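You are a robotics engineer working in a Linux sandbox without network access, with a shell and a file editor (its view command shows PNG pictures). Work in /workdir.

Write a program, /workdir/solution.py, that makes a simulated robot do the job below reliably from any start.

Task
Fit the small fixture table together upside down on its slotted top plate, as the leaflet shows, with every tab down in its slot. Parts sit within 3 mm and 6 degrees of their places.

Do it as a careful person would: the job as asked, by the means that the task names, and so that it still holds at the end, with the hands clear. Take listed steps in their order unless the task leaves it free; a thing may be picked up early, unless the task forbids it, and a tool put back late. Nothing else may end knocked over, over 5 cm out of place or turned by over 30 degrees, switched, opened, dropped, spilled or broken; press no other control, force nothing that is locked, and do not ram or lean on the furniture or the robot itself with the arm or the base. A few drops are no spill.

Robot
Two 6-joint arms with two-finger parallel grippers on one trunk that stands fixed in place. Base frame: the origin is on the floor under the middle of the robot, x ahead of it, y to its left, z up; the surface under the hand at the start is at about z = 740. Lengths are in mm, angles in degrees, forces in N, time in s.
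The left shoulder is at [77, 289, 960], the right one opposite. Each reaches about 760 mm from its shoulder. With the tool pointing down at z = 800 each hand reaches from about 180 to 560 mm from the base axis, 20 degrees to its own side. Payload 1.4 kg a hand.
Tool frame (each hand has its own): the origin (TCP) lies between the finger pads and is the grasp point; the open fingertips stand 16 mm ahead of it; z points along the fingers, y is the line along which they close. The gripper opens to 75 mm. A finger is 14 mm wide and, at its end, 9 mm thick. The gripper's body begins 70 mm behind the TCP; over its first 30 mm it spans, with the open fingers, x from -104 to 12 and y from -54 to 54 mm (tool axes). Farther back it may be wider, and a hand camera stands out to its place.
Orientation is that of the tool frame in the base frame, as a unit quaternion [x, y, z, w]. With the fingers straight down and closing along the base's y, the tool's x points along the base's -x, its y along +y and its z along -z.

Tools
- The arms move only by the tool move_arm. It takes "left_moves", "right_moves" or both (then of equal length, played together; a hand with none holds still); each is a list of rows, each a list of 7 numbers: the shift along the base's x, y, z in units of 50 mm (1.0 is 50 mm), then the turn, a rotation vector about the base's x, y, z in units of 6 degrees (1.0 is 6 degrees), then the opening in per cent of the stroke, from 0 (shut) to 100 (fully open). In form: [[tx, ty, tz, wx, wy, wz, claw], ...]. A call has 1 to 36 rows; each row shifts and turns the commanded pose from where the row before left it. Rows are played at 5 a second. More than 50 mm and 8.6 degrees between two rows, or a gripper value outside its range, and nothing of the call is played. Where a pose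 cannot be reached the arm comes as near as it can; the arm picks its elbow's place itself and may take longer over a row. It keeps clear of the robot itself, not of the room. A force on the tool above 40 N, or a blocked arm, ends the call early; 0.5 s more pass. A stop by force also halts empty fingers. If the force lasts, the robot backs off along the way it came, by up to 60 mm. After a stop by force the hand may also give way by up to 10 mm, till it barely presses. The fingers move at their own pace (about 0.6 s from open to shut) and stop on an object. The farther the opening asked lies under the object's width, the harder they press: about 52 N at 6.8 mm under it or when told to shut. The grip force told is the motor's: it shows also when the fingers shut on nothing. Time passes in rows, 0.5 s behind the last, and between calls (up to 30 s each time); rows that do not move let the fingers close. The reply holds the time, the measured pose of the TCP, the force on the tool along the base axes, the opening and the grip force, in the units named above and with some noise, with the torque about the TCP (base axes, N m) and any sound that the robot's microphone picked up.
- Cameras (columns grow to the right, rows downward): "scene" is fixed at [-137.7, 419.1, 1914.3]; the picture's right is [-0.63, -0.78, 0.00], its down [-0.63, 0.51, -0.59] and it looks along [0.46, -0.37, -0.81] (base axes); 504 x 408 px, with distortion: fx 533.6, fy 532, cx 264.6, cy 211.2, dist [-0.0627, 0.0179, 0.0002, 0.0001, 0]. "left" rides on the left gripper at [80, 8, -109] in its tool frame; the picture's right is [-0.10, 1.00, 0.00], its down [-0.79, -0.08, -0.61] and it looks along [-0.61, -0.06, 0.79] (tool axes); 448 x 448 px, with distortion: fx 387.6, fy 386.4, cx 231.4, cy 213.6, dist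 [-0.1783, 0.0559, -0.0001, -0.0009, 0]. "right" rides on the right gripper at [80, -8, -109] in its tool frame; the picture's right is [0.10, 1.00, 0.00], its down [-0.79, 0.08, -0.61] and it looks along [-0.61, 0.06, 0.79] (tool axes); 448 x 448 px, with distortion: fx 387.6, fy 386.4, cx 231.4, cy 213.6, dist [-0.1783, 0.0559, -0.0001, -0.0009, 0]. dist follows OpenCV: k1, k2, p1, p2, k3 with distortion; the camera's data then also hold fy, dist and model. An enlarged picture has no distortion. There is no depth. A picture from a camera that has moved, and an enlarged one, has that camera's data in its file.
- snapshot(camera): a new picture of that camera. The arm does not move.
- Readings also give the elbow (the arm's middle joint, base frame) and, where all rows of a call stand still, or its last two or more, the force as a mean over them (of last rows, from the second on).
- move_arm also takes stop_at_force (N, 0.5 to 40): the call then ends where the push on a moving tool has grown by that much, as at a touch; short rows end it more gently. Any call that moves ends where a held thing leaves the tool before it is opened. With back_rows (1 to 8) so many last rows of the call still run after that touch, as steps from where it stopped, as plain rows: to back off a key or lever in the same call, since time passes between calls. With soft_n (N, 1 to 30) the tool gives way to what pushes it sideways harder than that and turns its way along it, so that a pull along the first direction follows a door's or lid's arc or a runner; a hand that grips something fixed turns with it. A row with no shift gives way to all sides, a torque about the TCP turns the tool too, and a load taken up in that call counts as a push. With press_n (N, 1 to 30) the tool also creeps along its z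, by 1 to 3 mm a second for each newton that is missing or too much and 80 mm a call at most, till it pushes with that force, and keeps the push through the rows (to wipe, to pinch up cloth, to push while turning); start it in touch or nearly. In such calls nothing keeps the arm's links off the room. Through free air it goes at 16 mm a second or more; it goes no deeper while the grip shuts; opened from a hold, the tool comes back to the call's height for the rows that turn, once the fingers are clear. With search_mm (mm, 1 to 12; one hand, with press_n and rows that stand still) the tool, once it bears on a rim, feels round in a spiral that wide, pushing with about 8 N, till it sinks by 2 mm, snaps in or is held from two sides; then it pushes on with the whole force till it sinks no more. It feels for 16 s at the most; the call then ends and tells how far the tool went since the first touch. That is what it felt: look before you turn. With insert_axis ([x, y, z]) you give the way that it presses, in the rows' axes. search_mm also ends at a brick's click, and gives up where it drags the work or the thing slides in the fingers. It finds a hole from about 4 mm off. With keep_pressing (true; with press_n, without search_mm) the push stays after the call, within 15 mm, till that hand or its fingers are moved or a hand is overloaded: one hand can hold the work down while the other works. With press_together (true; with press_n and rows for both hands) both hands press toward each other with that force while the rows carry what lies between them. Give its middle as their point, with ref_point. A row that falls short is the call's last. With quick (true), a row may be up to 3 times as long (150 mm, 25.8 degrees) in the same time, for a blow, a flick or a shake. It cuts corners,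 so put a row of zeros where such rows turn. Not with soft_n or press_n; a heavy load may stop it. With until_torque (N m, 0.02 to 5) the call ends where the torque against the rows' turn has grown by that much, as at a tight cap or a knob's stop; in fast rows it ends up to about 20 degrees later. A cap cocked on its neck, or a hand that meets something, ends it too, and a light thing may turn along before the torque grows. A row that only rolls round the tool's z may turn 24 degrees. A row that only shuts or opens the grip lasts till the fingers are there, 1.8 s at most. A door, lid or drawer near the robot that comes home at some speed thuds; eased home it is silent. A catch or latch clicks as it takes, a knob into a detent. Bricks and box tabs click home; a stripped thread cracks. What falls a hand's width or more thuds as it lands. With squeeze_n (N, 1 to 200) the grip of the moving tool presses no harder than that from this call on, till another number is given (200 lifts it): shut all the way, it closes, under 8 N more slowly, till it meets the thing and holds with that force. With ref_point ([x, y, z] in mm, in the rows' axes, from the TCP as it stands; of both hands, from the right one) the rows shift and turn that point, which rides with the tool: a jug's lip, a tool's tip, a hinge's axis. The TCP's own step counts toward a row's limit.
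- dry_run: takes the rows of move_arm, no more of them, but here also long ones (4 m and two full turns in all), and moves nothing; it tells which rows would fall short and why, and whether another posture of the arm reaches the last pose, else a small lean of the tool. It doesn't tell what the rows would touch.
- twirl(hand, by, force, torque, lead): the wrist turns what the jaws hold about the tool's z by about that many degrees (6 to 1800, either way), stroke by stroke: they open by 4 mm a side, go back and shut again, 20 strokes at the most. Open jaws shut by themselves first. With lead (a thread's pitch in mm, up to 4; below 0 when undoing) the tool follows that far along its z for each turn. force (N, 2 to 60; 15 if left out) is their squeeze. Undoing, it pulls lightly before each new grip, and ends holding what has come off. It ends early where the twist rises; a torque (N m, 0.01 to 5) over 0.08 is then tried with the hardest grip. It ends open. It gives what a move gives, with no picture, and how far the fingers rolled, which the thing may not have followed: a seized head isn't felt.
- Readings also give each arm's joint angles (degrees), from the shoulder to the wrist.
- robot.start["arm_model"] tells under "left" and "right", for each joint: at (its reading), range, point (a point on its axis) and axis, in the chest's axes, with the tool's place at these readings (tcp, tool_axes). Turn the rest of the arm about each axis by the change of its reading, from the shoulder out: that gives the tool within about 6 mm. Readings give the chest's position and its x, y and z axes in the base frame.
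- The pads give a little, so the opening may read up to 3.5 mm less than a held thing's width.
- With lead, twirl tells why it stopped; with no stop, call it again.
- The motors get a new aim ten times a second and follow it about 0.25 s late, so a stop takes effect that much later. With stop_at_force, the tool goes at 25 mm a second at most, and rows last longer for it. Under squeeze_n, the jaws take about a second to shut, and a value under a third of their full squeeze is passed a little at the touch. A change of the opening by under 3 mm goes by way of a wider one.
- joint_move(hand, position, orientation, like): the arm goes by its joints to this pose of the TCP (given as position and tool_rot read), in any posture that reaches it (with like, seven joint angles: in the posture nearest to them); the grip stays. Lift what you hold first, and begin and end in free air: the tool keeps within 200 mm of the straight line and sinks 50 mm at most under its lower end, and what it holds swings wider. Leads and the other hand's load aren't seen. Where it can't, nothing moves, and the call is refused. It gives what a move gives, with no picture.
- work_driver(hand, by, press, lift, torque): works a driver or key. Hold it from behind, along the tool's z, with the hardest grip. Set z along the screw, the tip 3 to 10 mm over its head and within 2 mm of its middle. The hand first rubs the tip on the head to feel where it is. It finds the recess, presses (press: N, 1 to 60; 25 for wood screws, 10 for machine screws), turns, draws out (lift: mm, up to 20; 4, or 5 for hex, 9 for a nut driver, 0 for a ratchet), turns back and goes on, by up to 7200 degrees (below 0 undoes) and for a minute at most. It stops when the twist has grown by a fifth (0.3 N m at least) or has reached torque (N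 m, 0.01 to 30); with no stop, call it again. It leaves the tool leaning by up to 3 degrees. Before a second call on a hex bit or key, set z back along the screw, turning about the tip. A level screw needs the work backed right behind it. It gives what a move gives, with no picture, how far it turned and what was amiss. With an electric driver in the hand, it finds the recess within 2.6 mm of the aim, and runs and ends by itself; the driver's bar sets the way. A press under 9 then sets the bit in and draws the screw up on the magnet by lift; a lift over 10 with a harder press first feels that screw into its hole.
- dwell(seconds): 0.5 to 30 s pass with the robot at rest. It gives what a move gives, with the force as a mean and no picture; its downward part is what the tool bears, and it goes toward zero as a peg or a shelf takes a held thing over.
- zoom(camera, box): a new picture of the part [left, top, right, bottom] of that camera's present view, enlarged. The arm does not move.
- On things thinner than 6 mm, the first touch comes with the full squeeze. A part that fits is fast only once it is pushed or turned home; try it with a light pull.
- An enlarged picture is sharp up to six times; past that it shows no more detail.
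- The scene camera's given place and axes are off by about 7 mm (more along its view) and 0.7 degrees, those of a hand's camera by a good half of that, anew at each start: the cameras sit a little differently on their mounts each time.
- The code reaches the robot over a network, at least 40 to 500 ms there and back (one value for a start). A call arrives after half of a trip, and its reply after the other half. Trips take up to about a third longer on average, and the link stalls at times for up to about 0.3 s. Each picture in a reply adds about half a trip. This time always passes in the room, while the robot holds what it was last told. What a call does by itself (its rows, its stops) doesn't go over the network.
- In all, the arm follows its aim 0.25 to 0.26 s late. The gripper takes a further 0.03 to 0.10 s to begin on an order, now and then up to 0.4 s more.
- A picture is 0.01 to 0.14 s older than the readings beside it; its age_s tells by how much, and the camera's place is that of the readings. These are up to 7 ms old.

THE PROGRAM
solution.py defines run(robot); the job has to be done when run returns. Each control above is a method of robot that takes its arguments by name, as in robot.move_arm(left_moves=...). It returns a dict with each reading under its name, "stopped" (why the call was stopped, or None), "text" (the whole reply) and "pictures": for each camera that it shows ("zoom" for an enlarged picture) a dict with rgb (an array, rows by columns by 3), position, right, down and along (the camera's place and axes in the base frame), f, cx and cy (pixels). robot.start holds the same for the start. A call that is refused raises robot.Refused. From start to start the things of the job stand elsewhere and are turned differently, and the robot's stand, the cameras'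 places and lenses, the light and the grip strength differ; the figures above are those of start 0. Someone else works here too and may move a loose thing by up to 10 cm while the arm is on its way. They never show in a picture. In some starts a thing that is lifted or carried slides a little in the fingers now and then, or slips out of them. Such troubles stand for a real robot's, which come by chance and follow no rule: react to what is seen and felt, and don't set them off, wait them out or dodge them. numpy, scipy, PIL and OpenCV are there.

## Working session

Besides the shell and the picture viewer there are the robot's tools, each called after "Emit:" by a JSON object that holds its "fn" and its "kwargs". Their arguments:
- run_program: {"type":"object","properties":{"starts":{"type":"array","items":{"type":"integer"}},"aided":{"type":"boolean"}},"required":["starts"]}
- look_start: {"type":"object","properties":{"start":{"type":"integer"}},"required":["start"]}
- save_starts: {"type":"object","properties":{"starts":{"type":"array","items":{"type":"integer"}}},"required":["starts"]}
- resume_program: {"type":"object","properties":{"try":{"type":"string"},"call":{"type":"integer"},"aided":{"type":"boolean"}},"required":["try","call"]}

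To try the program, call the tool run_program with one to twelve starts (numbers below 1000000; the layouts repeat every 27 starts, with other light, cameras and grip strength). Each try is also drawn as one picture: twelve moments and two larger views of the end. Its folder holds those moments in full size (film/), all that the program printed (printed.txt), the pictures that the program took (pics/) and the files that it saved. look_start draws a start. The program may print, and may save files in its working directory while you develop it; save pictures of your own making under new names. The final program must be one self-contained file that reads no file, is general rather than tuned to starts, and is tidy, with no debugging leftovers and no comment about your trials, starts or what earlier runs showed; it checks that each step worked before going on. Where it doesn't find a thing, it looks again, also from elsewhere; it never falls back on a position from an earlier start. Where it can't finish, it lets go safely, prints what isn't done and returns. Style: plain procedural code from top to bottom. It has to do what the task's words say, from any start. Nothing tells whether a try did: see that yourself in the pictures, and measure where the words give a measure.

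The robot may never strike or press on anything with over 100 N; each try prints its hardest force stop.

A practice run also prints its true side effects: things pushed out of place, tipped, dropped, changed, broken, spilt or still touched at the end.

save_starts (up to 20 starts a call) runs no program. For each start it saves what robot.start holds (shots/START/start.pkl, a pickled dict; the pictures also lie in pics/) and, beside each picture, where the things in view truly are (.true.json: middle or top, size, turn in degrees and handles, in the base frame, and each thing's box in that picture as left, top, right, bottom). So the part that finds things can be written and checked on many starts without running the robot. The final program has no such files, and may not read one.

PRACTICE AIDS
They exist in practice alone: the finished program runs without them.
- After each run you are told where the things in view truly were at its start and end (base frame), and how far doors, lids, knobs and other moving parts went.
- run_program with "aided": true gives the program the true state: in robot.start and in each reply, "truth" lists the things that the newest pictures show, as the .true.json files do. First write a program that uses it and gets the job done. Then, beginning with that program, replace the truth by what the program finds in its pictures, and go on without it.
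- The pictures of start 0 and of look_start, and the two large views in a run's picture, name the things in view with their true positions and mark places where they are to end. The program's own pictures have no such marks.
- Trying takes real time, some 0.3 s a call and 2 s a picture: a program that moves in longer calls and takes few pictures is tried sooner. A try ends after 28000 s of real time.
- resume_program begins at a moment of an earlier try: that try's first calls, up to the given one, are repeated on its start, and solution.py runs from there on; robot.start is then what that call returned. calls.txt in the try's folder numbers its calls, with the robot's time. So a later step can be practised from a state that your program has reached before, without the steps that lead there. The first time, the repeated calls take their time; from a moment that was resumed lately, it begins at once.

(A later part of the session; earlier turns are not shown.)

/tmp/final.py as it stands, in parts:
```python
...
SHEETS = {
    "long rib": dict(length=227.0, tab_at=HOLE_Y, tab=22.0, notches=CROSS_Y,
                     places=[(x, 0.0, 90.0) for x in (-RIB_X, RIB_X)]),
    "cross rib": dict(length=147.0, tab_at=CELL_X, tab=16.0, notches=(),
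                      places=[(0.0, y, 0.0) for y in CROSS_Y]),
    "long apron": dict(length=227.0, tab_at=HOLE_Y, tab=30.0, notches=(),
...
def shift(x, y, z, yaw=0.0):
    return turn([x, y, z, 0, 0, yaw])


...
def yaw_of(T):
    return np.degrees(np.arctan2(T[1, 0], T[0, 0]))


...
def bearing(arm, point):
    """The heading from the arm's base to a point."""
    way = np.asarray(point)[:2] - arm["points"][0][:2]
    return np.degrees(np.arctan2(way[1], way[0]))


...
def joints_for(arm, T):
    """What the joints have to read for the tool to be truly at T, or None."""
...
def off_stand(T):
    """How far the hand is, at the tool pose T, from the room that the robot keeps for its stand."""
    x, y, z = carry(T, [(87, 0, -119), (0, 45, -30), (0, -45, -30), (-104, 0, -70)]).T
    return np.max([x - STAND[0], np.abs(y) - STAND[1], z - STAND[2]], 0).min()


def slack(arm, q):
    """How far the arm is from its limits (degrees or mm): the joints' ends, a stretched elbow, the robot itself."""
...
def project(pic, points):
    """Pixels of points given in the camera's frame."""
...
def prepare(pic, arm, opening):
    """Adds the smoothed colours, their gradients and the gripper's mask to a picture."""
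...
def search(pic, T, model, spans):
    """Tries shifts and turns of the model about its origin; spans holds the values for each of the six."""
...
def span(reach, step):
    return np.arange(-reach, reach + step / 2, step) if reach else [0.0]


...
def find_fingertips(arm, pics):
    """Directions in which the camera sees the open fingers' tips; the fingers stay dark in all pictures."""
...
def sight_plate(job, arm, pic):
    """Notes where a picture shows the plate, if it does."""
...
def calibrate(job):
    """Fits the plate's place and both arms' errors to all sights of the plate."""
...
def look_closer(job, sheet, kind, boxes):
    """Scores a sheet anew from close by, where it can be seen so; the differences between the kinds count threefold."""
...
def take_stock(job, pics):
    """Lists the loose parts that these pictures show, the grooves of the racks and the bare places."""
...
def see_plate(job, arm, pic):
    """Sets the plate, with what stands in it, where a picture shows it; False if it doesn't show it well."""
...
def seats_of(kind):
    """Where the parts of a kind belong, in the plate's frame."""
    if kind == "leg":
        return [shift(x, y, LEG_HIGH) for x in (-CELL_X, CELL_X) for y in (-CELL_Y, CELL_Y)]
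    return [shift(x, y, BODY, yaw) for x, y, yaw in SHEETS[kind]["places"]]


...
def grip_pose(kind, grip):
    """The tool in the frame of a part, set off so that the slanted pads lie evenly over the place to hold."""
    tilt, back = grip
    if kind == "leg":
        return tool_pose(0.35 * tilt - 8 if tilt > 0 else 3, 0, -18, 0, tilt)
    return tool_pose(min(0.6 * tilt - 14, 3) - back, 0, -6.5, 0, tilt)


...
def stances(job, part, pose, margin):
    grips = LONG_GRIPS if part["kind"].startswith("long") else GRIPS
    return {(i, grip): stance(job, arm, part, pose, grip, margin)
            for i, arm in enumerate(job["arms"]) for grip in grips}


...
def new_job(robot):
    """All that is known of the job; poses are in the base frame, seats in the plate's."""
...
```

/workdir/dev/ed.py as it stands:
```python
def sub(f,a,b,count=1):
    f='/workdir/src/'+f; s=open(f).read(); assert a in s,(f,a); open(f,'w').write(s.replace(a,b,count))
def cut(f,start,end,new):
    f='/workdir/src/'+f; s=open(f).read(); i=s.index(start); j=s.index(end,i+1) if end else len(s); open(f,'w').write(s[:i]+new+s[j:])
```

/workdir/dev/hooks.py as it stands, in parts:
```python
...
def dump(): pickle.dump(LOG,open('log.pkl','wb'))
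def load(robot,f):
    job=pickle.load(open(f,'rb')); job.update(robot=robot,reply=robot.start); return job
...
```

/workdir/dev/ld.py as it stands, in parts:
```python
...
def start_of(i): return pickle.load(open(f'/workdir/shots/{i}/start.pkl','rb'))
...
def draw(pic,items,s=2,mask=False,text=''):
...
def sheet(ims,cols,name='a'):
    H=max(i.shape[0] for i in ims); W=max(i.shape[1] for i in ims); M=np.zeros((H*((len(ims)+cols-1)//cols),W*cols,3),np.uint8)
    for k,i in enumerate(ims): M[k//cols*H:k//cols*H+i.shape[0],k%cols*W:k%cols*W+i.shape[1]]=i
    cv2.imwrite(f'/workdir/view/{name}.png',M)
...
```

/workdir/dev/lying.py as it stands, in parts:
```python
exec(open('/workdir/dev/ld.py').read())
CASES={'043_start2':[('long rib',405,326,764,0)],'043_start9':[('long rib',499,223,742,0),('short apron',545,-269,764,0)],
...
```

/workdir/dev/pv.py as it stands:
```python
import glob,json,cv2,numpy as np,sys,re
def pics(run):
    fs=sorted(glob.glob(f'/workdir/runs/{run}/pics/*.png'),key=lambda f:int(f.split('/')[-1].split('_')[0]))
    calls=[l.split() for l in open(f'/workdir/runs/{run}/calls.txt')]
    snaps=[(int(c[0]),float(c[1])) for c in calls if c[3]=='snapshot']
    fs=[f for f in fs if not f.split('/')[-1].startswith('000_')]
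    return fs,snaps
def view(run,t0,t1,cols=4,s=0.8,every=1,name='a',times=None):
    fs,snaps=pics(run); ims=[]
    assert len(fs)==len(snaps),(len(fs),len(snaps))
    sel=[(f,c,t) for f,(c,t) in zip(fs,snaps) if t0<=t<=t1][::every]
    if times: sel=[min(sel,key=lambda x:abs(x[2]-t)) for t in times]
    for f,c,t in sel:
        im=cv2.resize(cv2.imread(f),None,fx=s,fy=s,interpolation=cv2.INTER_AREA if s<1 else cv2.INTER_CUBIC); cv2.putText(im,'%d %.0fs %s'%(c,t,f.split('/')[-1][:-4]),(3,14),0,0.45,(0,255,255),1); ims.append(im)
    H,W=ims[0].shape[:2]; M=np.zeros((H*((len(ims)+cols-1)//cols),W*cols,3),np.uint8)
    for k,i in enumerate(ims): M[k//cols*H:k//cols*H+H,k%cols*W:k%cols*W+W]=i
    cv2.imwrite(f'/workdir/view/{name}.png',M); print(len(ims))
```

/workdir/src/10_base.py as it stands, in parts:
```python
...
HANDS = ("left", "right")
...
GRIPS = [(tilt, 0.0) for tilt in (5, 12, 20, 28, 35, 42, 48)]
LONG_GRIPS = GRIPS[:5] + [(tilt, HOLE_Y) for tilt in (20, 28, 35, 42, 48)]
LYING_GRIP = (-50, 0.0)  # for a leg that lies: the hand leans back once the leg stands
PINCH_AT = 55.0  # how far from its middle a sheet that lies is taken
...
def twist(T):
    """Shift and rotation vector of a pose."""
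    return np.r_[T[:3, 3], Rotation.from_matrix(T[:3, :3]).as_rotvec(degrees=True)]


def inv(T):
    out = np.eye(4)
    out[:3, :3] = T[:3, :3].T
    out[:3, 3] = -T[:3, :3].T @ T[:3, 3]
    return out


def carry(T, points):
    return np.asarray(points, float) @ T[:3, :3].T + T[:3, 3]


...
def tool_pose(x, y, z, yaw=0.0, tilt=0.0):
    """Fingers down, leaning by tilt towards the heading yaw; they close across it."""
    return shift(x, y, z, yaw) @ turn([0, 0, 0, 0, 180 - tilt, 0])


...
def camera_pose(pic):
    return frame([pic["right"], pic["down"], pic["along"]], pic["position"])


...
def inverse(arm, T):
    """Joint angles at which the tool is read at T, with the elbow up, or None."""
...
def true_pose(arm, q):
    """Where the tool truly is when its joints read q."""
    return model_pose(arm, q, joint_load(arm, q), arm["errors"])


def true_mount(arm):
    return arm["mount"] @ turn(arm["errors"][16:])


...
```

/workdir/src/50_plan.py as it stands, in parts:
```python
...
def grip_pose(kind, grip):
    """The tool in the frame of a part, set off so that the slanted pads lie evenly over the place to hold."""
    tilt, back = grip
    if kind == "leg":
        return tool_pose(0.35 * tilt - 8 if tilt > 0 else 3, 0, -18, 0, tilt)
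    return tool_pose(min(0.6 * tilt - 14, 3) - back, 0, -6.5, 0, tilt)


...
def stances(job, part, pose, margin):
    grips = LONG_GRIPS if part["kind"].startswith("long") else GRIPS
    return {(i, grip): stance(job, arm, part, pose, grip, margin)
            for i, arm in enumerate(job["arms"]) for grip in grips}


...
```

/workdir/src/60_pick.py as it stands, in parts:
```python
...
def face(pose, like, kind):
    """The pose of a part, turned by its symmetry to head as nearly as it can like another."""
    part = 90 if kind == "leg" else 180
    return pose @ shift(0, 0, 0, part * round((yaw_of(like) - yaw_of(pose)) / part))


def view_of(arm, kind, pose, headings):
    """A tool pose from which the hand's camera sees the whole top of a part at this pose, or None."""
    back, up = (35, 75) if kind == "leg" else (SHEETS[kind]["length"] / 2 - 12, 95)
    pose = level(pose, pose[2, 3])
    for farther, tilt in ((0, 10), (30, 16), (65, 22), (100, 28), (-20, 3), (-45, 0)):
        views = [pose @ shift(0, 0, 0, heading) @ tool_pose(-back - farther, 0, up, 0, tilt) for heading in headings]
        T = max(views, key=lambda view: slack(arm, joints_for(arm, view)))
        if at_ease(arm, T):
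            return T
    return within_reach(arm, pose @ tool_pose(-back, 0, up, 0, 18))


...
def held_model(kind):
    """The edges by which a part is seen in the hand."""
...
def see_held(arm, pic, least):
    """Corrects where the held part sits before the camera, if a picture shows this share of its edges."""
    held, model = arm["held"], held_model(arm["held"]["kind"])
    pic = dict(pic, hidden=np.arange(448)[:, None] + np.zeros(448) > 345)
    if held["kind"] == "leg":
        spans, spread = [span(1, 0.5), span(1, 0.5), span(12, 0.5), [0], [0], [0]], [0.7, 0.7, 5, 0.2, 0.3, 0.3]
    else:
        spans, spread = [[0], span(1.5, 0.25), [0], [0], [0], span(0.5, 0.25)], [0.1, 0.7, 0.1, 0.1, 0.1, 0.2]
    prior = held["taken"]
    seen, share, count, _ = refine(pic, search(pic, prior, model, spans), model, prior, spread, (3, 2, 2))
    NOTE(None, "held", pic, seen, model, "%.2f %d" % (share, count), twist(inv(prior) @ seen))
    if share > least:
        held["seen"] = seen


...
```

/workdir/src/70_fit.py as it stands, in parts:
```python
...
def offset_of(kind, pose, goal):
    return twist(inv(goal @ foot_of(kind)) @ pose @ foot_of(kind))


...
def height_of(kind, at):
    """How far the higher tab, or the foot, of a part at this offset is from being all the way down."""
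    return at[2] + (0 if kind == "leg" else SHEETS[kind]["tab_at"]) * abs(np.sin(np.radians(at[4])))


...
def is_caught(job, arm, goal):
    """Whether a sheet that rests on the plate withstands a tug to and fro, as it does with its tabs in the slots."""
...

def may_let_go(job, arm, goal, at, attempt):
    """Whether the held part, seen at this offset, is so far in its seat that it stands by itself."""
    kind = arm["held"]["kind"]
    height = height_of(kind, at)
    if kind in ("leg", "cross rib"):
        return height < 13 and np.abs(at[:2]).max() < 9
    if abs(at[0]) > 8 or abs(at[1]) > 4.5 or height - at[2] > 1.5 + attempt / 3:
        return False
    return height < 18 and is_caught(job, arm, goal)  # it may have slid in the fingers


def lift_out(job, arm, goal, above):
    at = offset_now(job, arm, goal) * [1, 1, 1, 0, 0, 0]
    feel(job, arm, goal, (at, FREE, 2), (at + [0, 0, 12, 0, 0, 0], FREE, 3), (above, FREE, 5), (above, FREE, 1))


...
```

View /workdir/view/a.png

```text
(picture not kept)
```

```bash
cd /workdir; cat > /tmp/t.py <<'EOF'
exec(open('dev/ld.py').read())
class R: start=start_of(268)
job=new_job(R); job['plate']=shift(389,60,746,0)
job['fitted']=[dict(kind=k,seat=s) for k in SHEETS for s in seats_of(k)]
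for xy,yaw in (((231,-251),-97),((231,-251),-70),((231,-251),-45),((256,-339),34),((243,-203),-157),((224,45),-15),((220,-289),0),((220,-289),30)):
    part=dict(kind='leg',pose=shift(*xy,830,yaw),seat=None,onward=False); job['loose']=[part]
    st=stances(job,part,part['pose'],0)
    print(xy,yaw,{(i,g[0]):round(v[0],1) for (i,g),v in st.items() if v[0]<np.inf})
arm=job['arms'][1]; print(arm['range'],arm['points'])
pose=shift(231,-251,830,-97)
for yaw in (0,90,180,270):
  for tilt in (-30,-20,-10,0,5,12,20):
    A=pose@shift(0,0,0,yaw); T=A@grip_pose('leg',(tilt,0)); roll=abs((yaw_of(A)-bearing(arm,A[:3,3])+180)%360-180)
    q=joints_for(arm,shift(0,0,50)@T)
    if roll<130: print(yaw,tilt,round(roll),round(slack(arm,q),1),round(off_stand(T),1),q)
EOF
python3 /tmp/t.py
```

```text
(231, -251) -97 {(1, 5): np.float64(10.7)}
(231, -251) -70 {(1, 5): np.float64(3.1), (1, 12): np.float64(3.1), (1, 20): np.float64(3.1), (1, 28): np.float64(5.7), (1, 35): np.float64(16.6)}
(231, -251) -45 {(0, 48): np.float64(11.9), (1, 5): np.float64(1.0), (1, 12): np.float64(2.0), (1, 20): np.float64(2.0)}
(256, -339) 34 {(1, 5): np.float64(1.5), (1, 12): np.float64(1.5), (1, 20): np.float64(1.5)}
(243, -203) -157 {(0, 20): np.float64(0.1), (0, 28): np.float64(0.1), (0, 35): np.float64(0.1), (0, 42): np.float64(0.1), (0, 48): np.float64(0.1), (1, 5): np.float64(0.2), (1, 12): np.float64(2.8), (1, 20): np.float64(2.8), (1, 28): np.float64(2.8), (1, 35): np.float64(2.8), (1, 42): np.float64(8.0), (1, 48): np.float64(18.0)}
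(224, 45) -15 {(0, 5): np.float64(1.4), (0, 12): np.float64(1.4), (0, 20): np.float64(1.4), (1, 5): np.float64(2.7), (1, 12): np.float64(2.7), (1, 20): np.float64(2.7), (1, 28): np.float64(6.1), (1, 35): np.float64(12.4), (1, 42): np.float64(19.6)}
(220, -289) 0 {}
(220, -289) 30 {}
[[-148.  173.]
 [ -88.  118.]
 [   2.  175.]
 [ -88.   88.]
 [   2.  178.]
 [-118.  118.]] [[  59.9 -299.9  919. ]
 [  77.  -289.6  959.9]
 [ 137.9 -253.1 1214.2]
 [ 353.6 -123.9 1193.6]
 [ 387.7 -103.5 1119.7]
 [ 353.8 -123.4 1084.3]]
0 -30 113 18.0 4.1 [-25.53  -5.34 149.21  45.57  61.68  68.84]
0 -20 113 21.2 4.7 [-18.02 -12.74 149.14  46.39  70.37  78.29]
0 -10 113 23.4 5.3 [ -9.06 -17.22 148.11  48.15  80.    87.91]
0 0 113 20.3 6.0 [  0.75 -18.37 146.22  50.78  90.    97.75]
0 5 113 12.2 7.4 [  8.75 -17.   144.54  52.48  94.82 105.8 ]
0 12 113 6.0 7.6 [ 14.53 -14.69 142.45  55.42 101.17 111.96]
0 20 113 -1.1 7.7 [ 20.64 -10.7  139.85  59.27 107.66 119.13]
90 -30 23 19.0 63.4 [  6.54  24.45 115.05  69.05  83.27  11.78]
90 -20 23 26.3 58.7 [  7.67  15.03 121.68  61.71  85.03  13.82]
90 -10 23 33.5 53.7 [  9.18   5.39 128.51  54.52  87.23  15.95]
90 0 23 19.0 48.5 [ 11.21  -4.47 135.46  47.6   90.    18.21]
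90 5 23 5.4 36.7 [ 13.36 -11.57 140.62  44.76  91.74  20.28]
90 12 23 -1.4 35.6 [ 15.37 -18.22 144.94  40.51  94.55  21.93]
90 20 23 -4.4 22.1 [ 18.21 -25.84 149.96  35.87  98.39  23.86]
180 -30 67 17.9 8.5 [ 42.77  15.24 127.61  60.15 108.86 -36.23]
180 -20 67 20.5 8.0 [ 39.16   6.39 131.94  55.37 103.72 -42.07]
180 -10 67 22.5 7.3 [ 34.43  -1.93 136.    51.37  97.49 -48.14]
180 0 67 23.8 6.7 [ 28.39  -9.35 139.69  48.28  90.   -54.61]
180 5 67 24.0 5.3 [ 22.44 -13.68 142.19  47.59  85.64 -60.47]
180 12 67 23.9 5.1 [ 17.32 -16.93 143.89  46.53  79.07 -65.2 ]
180 20 67 23.0 5.0 [ 10.88 -19.35 145.62  45.83  70.99 -71.05]
```

```bash
cd /workdir; python3 -c "
exec(open('dev/pv.py').read())
fs,sn=pics('061_start276'); print([(c,round(t)) for c,t in sn if 560<t<2400 ])"| tr -d ' ' | fold -w 4000; python3 -c "
exec(open('dev/pv.py').read())
view('061_start276',1440,1725,5,0.62)"
```

```text
[(237,617),(239,621),(261,683),(263,687),(285,749),(287,753),(301,795),(303,799),(315,836),(317,840),(327,873),(329,877),(339,910),(341,914),(351,945),(353,950),(367,982),(369,985),(371,988),(373,991),(375,994),(377,998),(379,1001),(381,1004),(384,1010),(386,1013),(388,1016),(390,1019),(392,1022),(394,1026),(396,1028),(398,1032),(400,1049),(405,1057),(407,1063),(412,1074),(418,1084),(421,1094),(426,1103),(428,1109),(434,1123),(440,1134),(442,1139),(448,1149),(454,1160),(456,1164),(461,1173),(463,1181),(472,1202),(481,1219),(483,1224),(488,1233),(490,1241),(497,1256),(506,1273),(509,1286),(514,1295),(527,1334),(533,1345),(535,1353),(542,1368),(551,1385),(554,1395),(559,1404),(561,1410),(568,1426),(577,1442),(580,1458),(582,1466),(586,1472),(588,1480),(599,1511),(601,1515),(613,1552),(615,1556),(627,1591),(629,1595),(641,1631),(643,1635),(654,1666),(656,1671),(667,1702),(673,1712),(675,1715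),(677,1719),(681,1728),(683,1731),(685,1734),(687,1737),(689,1740),(691,1744),(693,1747),(695,1750),(698,1756),(700,1759),(702,1762),(704,1765),(706,1768),(708,1772),(710,1775),(712,1778),(714,1796),(716,1799),(718,1802),(720,1805),(722,1808),(724,1811),(726,1814),(728,1817),(730,1820),(732,1824),(734,1827),(736,1830),(738,1833),(740,1836),(742,1840),(745,1850),(747,1853),(749,1856),(751,1859),(753,1862),(755,1865),(757,1868),(759,1871),(761,1874),(763,1878),(765,1881),(767,1884),(769,1887),(771,1890),(773,1894),(775,1928),(777,1933),(779,1938),(781,1943),(783,1949),(786,1962),(788,1965),(792,1971),(795,1982),(802,1997),(808,2007),(811,2021),(813,2025),(817,2031),(819,2039),(831,2074),(833,2078),(840,2093),(846,2102),(849,2112),(851,2115),(855,2120),(857,2128),(868,2159),(870,2164),(881,2195),(883,2199),(894,2231),(896,2235),(907,2266),(909,2270),(920,2302),(922,2306),(932,2333),(934,2337),(942,2355),(944,2360),(952,2378),(954,2382)]
19
```

View /workdir/view/a.png

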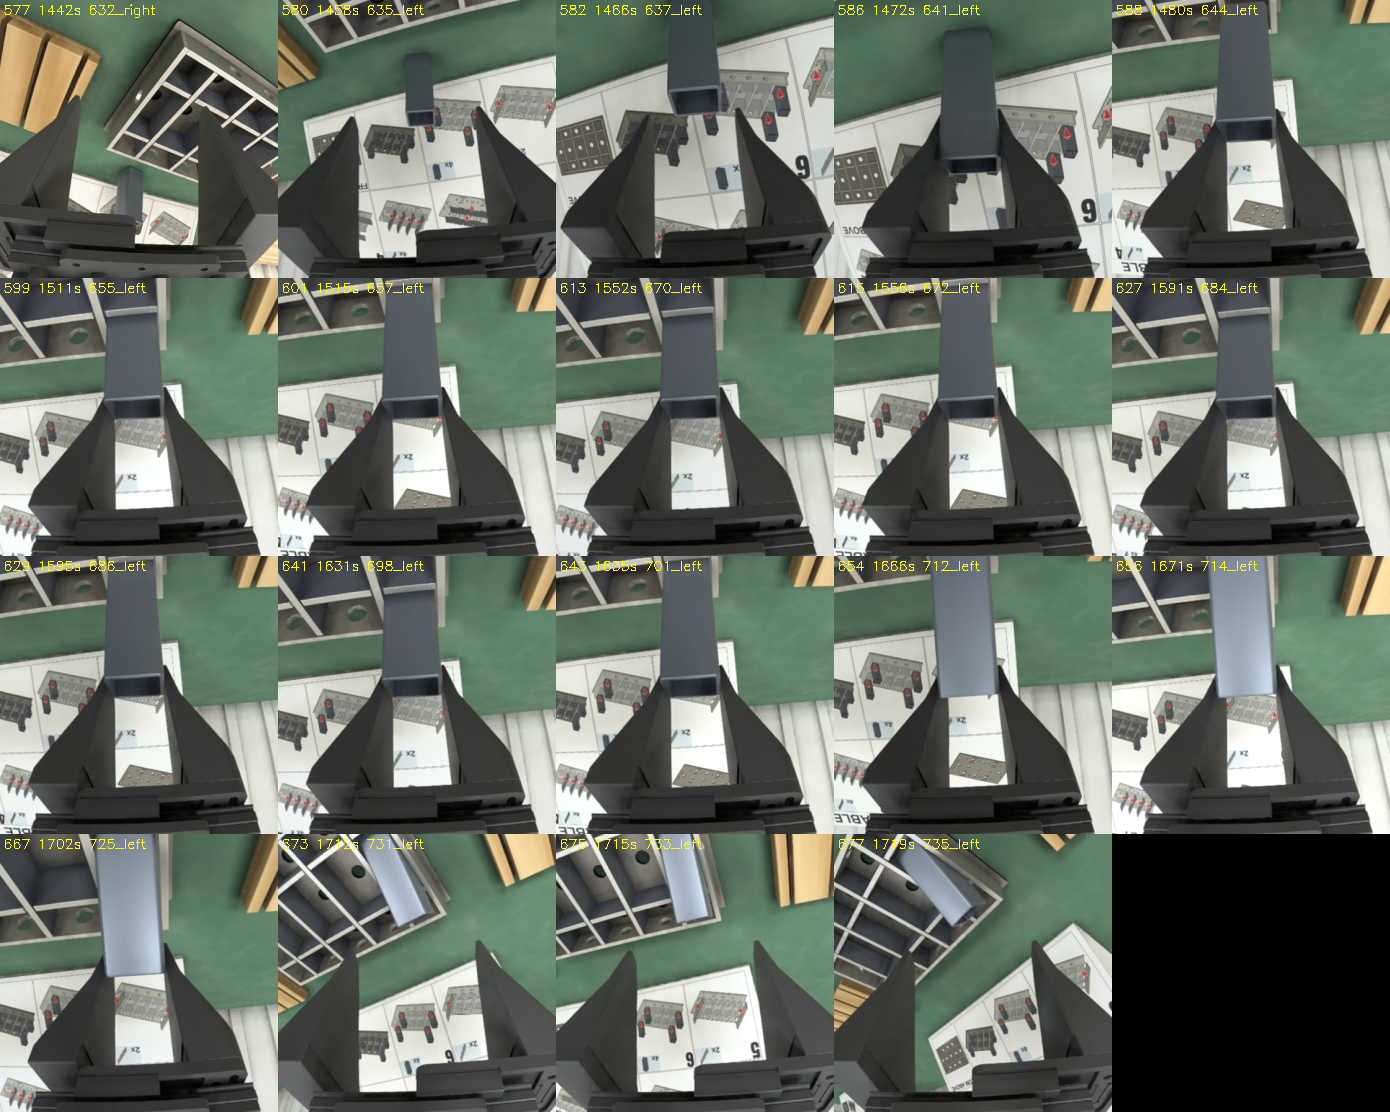

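```bash
cd /workdir; python3 -c "
exec(open('dev/pv.py').read())
fs,sn=pics('061_start276'); print([(c,round(t)) for c,t in sn if 150<t<620 ])
view('061_start276',0,5000,3,1.15,times=[545,617,621,1511,2074,2159])" | tr -d ' '
```

```text
[(60,161),(63,171),(68,180),(70,188),(78,206),(87,223),(89,230),(95,240),(97,249),(105,267),(114,284),(116,291),(121,301),(123,310),(145,371),(147,376),(167,433),(169,437),(177,457),(183,468),(186,480),(191,489),(193,496),(198,507),(204,519),(207,535),(213,548),(215,555),(237,617)]
6
```

View /workdir/view/a.png

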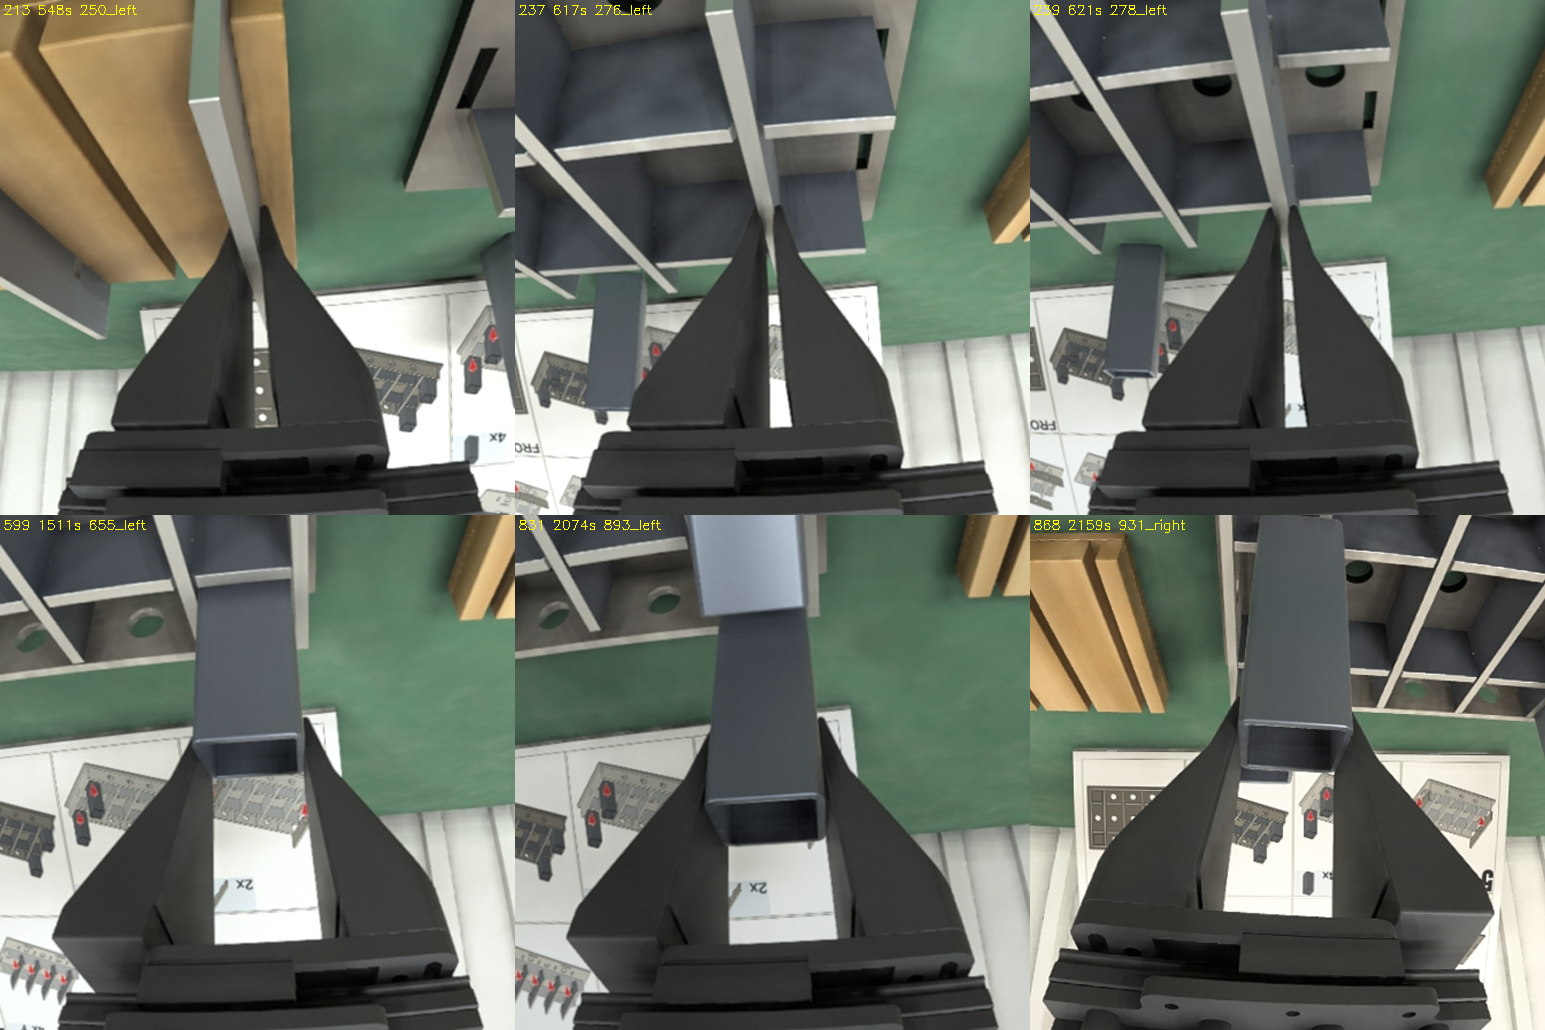

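```bash
cd /workdir; cat > /tmp/e4.py <<'EOF'
exec(open('dev/ed.py').read())
# A: legs close to an arm's base
sub('10_base.py','''LYING_GRIP = ''','''LEG_GRIPS = GRIPS + [(-8, 0.0), (-20, 0.0)]  # leaning back, for a leg close to the arm's base
LYING_GRIP = ''')
sub('50_plan.py','tool_pose(0.35 * tilt - 8 if tilt > 0 else 3, 0, -18, 0, tilt)','tool_pose(max(0.35 * tilt, -0.22 * tilt) - 8, 0, -18, 0, tilt)')
sub('50_plan.py','''    grips = LONG_GRIPS if part["kind"].startswith("long") else GRIPS
''','''    grips = LEG_GRIPS if part["kind"] == "leg" else LONG_GRIPS if part["kind"].startswith("long") else GRIPS
''')
sub('60_pick.py','(-20, 3), (-45, 0)):','(-20, 3), (-45, 0), (-55, -15), (-70, -28)):')
# B: slides in the fingers
sub('60_pick.py','''        spans, spread = [span(1, 0.5), span(1, 0.5), span(12, 0.5), [0], [0], [0]], [0.7, 0.7, 5, 0.2, 0.3, 0.3]
''','''        slides = span(16, 0.5) - 8
        spans, spread = [span(1, 0.5), span(1, 0.5), slides, [0], [0], [0]], [0.7, 0.7, 8, 0.2, 0.3, 0.3]
''')
cut('70_fit.py','def may_let_go','def lift_out','''def may_let_go(job, arm, goal, at, attempt):
    """Whether the held part, seen at this offset, is so far in its seat that it stands by itself.

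    One that has slid in the fingers seems to stand higher than it does."""
    kind = arm["held"]["kind"]
    height = height_of(kind, at)
    if kind in ("leg", "cross rib"):
        deep = kind == "leg" or attempt > 0 and abs(at[1]) < 2
        return height < (24 if deep else 13) and np.abs(at[:2]).max() < 9
    if abs(at[0]) > 8 or abs(at[1]) > 4.5 or height - at[2] > 1.5 + attempt / 3:
        return False
    return height < 24 and is_caught(job, arm, goal)


''')
EOF
python3 /tmp/e4.py
cat > dev/rp.py <<'EOF'
exec(open('/workdir/dev/ld.py').read()); exec(open('/workdir/dev/pv.py').read())
def replay(run,st):
    class R: start=start_of(st)
    job=new_job(R); fs,sn=pics(run); P={c:f for f,(c,t) in zip(fs,sn)}
    def get(c,opening):
        f=P[c]; p=json.load(open(f[:-3]+'json')); p['rgb']=cv2.imread(f)[:,:,::-1].copy(); side=f[:-4].split('_')[-1]
        arm=job['arms'][HANDS.index(side)]; prepare(p,arm,opening); p['side']=side; p['joints']=inverse(arm,camera_pose(p)@inv(arm['mount'])); p['camera']=true_pose(arm,p['joints'])@true_mount(arm); return arm,p
    cs=sorted(P)[:28]; allp=[]
    for b in (0,14):
        for c in cs[b:b+8]:
            arm,p=get(c,0); sight_plate(job,arm,p); allp.append(c)
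        calibrate(job); ps=[]
        for c in cs[b+8:b+14]:
            arm,p=get(c,75); ps.append(p); sight_plate(job,arm,p); calibrate(job)
        arm['tips']=find_fingertips(arm,ps); calibrate(job)
    take_stock(job,[get(c,0)[1] for c in allp])
    return job,get
EOF
cat > /tmp/t.py <<'EOF'
exec(open('dev/rp.py').read())
job,get=replay('061_start276',276); print(job['plate'][:3,3],[(p['kind'],p['pose'][:2,3].round()) for p in job['loose'] if p['kind']=='leg'])
job['loose']=[]; job['fitted']=[dict(kind=k,seat=s) for k in SHEETS for s in seats_of(k)]
ims=[]
for c0,cs,tilts in ((586,(588,599,601,641,654),GRIPS),(855,(857,868,870,881,894,920,952),GRIPS)):
    arm,p=get(c0,32); T=p['camera']@inv(true_mount(arm)); tilt=np.degrees(np.arccos(-T[2,2])); g=min(tilts,key=lambda g:abs(g[0]-tilt)); print('tilt',tilt,g)
    seen=inv(grip_pose('leg',g)@true_mount(arm)); arm['held']=dict(kind='leg',width=32,taken=seen,seen=seen)
    see_held(arm,p,0.4); s0=arm['held']['seen']; print(twist(inv(seen)@s0))
    for c in cs:
        arm,p=get(c,32); ok=see_plate(job,arm,p); arm['held']['seen']=seen; see_held(arm,p,0.5); pose=p['camera']@arm['held']['seen']
        seat=min(seats_of('leg'),key=lambda s:np.linalg.norm((job['plate']@s)[:2,3]-pose[:2,3])); goal=face(job['plate']@seat,pose,'leg')
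        print(c,ok,'slide',twist(inv(seen)@arm['held']['seen']).round(1),'at',offset_of('leg',pose,goal).round(1))
        ims.append(draw(p,[(project(p,carry(arm['held']['seen'],held_model('leg')[:,:3])),(0,0,255))],0.75,text=str(c)))
    arm['held']=None
sheet(ims,4)
EOF
time python3 /tmp/t.py; grep -h "SEEN" runs/0[56]*/log.txt | head -3
```

```text
 484.2   SEEN  [-2.9 -8.1 11.2 -4.3  2.7 -0.5]
 487.8   SEEN  [-3.   5.9 46.7  0.6  0.7  0.1]
 492.8   SEEN  [13.7 -9.5 14.9 -4.8 -4.2  0. ]Traceback (most recent call last):
  File "/tmp/t.py", line 2, in <module>
    job,get=replay('061_start276',276); print(job['plate'][:3,3],[(p['kind'],p['pose'][:2,3].round()) for p in job['loose'] if p['kind']=='leg'])
            ~~~~~~^^^^^^^^^^^^^^^^^^^^
  File "<string>", line 16, in replay
  File "/workdir/src/40_survey.py", line 166, in take_stock
    found = [("leg", T) for T in legs[:len(free_seats(job, "leg"))]] + tell_sheets(job, sheets, boxes)
                                                                       ~~~~~~~~~~~^^^^^^^^^^^^^^^^^^^^
  File "/workdir/src/40_survey.py", line 154, in tell_sheets
    look_closer(job, *doubtful[0], boxes)
    ~~~~~~~~~~~^^^^^^^^^^^^^^^^^^^^^^^^^^
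  File "/workdir/src/40_survey.py", line 135, in look_closer
    take_turn(job, arm)
    ~~~~~~~~~^^^^^^^^^^
  File "/workdir/src/30_motion.py", line 180, in take_turn
    park(job, other)
    ~~~~^^^^^^^^^^^^
  File "/workdir/src/30_motion.py", line 172, in park
    travel(job, arm, fan_pose(arm, 40, 260, 980, 0))
    ~~~~~~^^^^^^^^^^^^^^^^^^^^^^^^^^^^^^^^^^^^^^^^^^
  File "/workdir/src/30_motion.py", line 144, in travel
    steer(job, arm, keys, rest=1 if down[-1][2] > BENT else 6)
    ~~~~~^^^^^^^^^^^^^^^^^^^^^^^^^^^^^^^^^^^^^^^^^^^^^^^^^^^^^
  File "/workdir/src/30_motion.py", line 101, in steer
    play(job, arm, rows + [np.zeros(6)] * rest)
    ~~~~^^^^^^^^^^^^^^^^^^^^^^^^^^^^^^^^^^^^^^^
  File "/workdir/src/30_motion.py", line 59, in play
    reply = job["reply"] = job["robot"].move_arm(**{arm["side"] + "_moves": rows[:36]})
                           ^^^^^^^^^^^^^^^^^^^^^
AttributeError: type object 'R' has no attribute 'move_arm'

real	0m55.395s
user	0m55.745s
sys	0m1.096s
```

View /workdir/view/a.png

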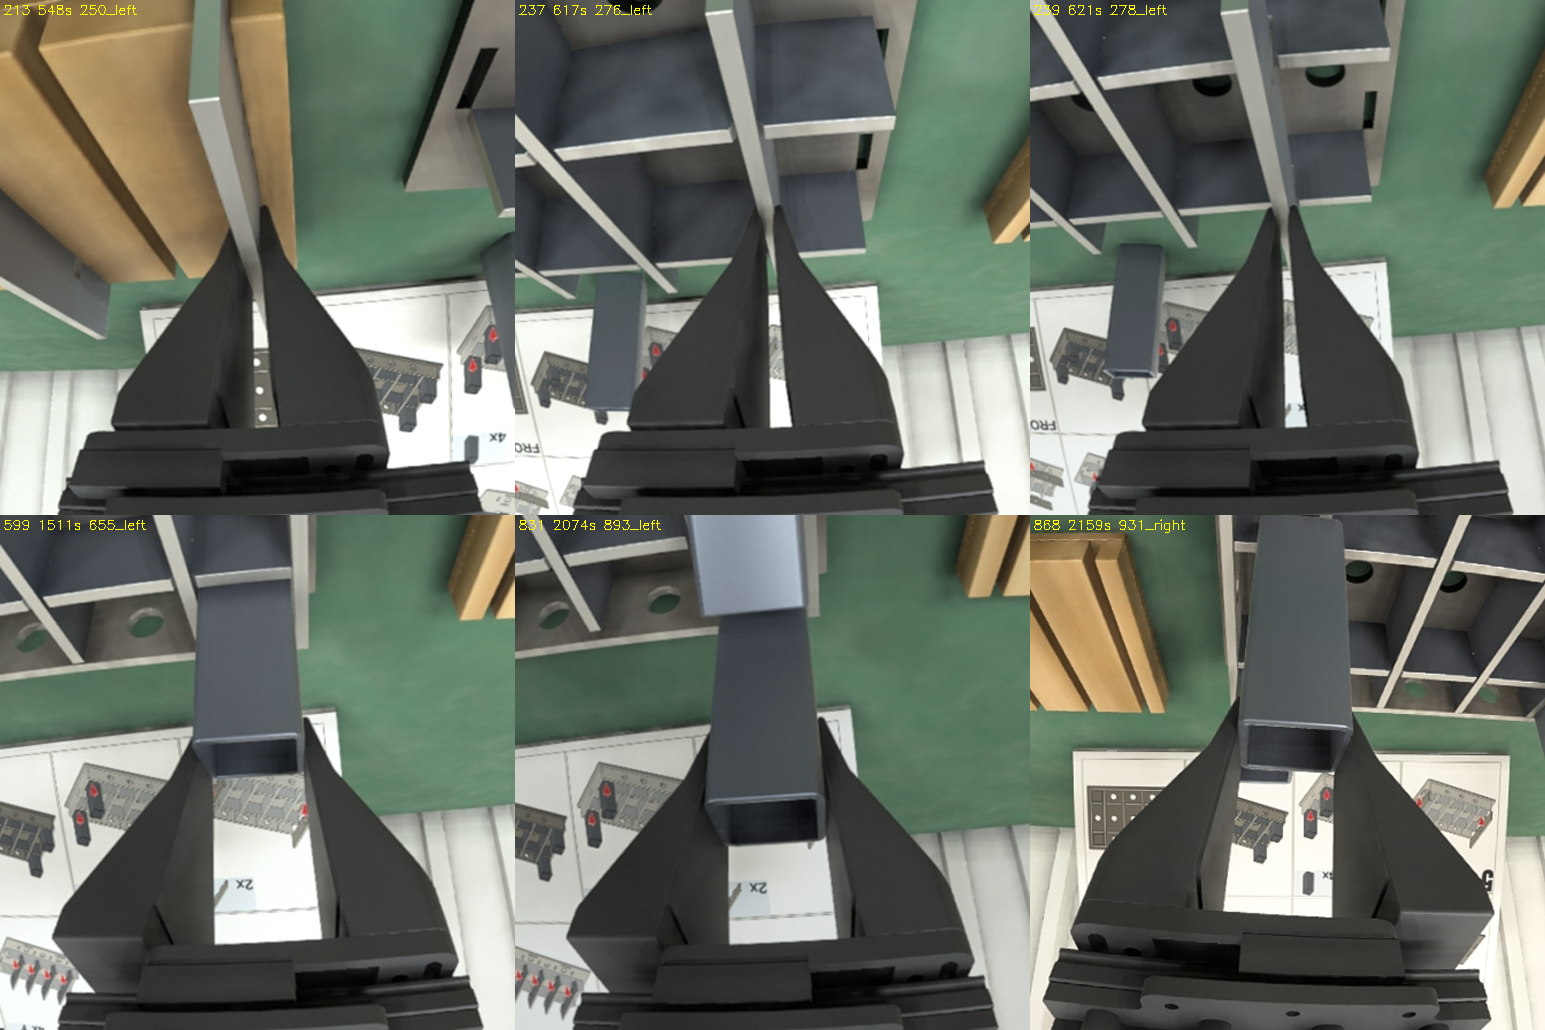

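```bash
cd /workdir; python3 - <<'EOF'
s=open('dev/rp.py').read()
s=s.replace("    cs=sorted(P)[:28]; allp=[]\n","    cs=sorted(P)[:28]; allp=[]; cache=f'/tmp/{run}.pkl'\n    if os.path.exists(cache):\n        job.update(pickle.load(open(cache,'rb'))); return job,get\n")
s=s.replace("    return job,get\n","    pickle.dump({k:v for k,v in job.items() if k not in('robot','reply')},open(cache,'wb'))\n    return job,get\n") if False else s
s=s.rstrip()[:-len("    return job,get")]+"    pickle.dump({k:v for k,v in job.items() if k not in('robot','reply')},open(cache,'wb'))\n    return job,get\ndef look_closer(*a): pass\n"
open('dev/rp.py','w').write(s)
EOF
(python3 -c "
exec(open('dev/rp.py').read())
replay('061_start275',275); replay('061_start268',268)" > /tmp/rp.log 2>&1 &) ; time python3 /tmp/t.py; python3 - <<'EOF'
import re,glob,numpy as np
rows=[]
for f in glob.glob('/workdir/runs/0[456]*/log.txt'):
    k=None;n=0
    for l in open(f):
        if 'MOVE' in l: k=re.search(r'MOVE\s+(.*?) (left|right)',l)[1]; n=0
        elif 'SEEN' in l and k:
            v=np.array(re.findall(r'\[([^\]]*)\]',l)[0].split(),float)
            if n%2==0 and k in('leg','cross rib') and v[2]>6: print(f.split('/')[-2],k,n//2,v)
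            n+=1
EOF
```

```text
[434.71 127.11 746.  ] [('leg', array([285.,  -4.])), ('leg', array([599.,  91.])), ('leg', array([ 404., -327.])), ('leg', array([ 319., -319.]))]
tilt 28.05524660206878 (28, 0.0)
[ 2.36 -0.24 -0.15  0.1  -0.17  0.13]
588 True slide [ -0.6  -0.1 -19.7   0.1   0.8  -0. ] at [-2.6 -3.7 44.8 -0.5  0.  -0.7]
599 True slide [0. 0. 0. 0. 0. 0.] at [ 4.6 -0.8 18.6 -0.3 -0.5 -0.4]
601 True slide [  1.4  -0.1 -20.    0.    0.   -0. ] at [ 4.8 -0.7 28.4 -0.3 -0.5  0.1]
641 True slide [0. 0. 0. 0. 0. 0.] at [ 6.1 -1.5 18.2  0.1 -1.1 -0.7]
654 False slide [0. 0. 0. 0. 0. 0.] at [36.2 -2.5 38.8 -0.7 -6.6 -0.2]
tilt 20.315695324083354 (20, 0.0)
[ 1.32  0.22  2.2   0.01 -0.65 -0.05]
857 True slide [ -0.3   0.6 -19.6  -0.   -0.1   0. ] at [-4.9  3.5 35.6  0.3 -0.1  0.4]
868 True slide [0. 0. 0. 0. 0. 0.] at [29.8 10.4 52.6  2.5 -6.2 -0.6]
870 True slide [0. 0. 0. 0. 0. 0.] at [11.3  5.7 53.   1.3 -1.6 -0.2]
881 True slide [  0.9   0.3 -16.1  -0.1  -0.2  -0. ] at [15.4 17.1 36.5  3.5 -4.  -0.2]
894 True slide [0. 0. 0. 0. 0. 0.] at [13.4 11.9 52.4  2.6 -2.8 -0. ]
920 True slide [0. 0. 0. 0. 0. 0.] at [28.3  1.7 18.   0.5 -4.6  0.2]
952 True slide [0. 0. 0. 0. 0. 0.] at [-22.1  -7.3   0.4  -0.9   4.1   1.1]
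044_start157 leg 0 [21.8 -1.7 35.6 -0.5 -5.1 -0.1]
044_start140 leg 0 [ 14.8 -10.5  36.   -2.5  -3.2  -0.6]
044_start140 leg 0 [ 30.9 -12.2  37.4  -2.1  -5.5  -0.9]
056_start221 cross rib 0 [ 0.  -0.1  6.2 -0.3 -0.4  0.2]
044_start135 cross rib 0 [ 2.2 -0.1 13.4 -0.1 -0.7 -0.2]
044_start135 cross rib 1 [ 2.2 -0.  12.9  0.  -0.7 -0.3]
044_start135 cross rib 2 [ 2.3 -0.1 12.7  0.1 -1.2 -0.3]
044_start135 cross rib 3 [ 2.4 -0.1 12.3  0.  -1.  -0.2]
044_start135 cross rib 4 [ 2.4 -0.1 12.  -0.  -1.2 -0.3]
044_start135 cross rib 5 [ 2.4 -0.  11.7  0.2 -1.3 -0.3]
044_start135 leg 0 [11.7  0.8 32.9 -0.5 -2.3  0.4]
044_start135 leg 1 [ 13.5 -18.3  34.1  -3.7  -2.4  -0.7]
044_start135 leg 2 [11.9  3.  32.3  0.4 -2.7 -0.2]
044_start135 leg 0 [17.   5.  35.6  1.4 -3.5 -0.8]
044_start135 leg 1 [11.   9.8 35.4  2.1 -2.8 -0. ]
044_start161 leg 0 [22.  -4.  36.1 -1.2 -4.7 -0.6]
055_start202 cross rib 0 [ 8.5  0.1 18.5 -0.1 -2.2  0.1]
044_start141 cross rib 0 [-1.3  2.1 18.2  0.5 -0.6 -1. ]
real	1m4.672s
user	1m3.076s
sys	0m0.430s
```

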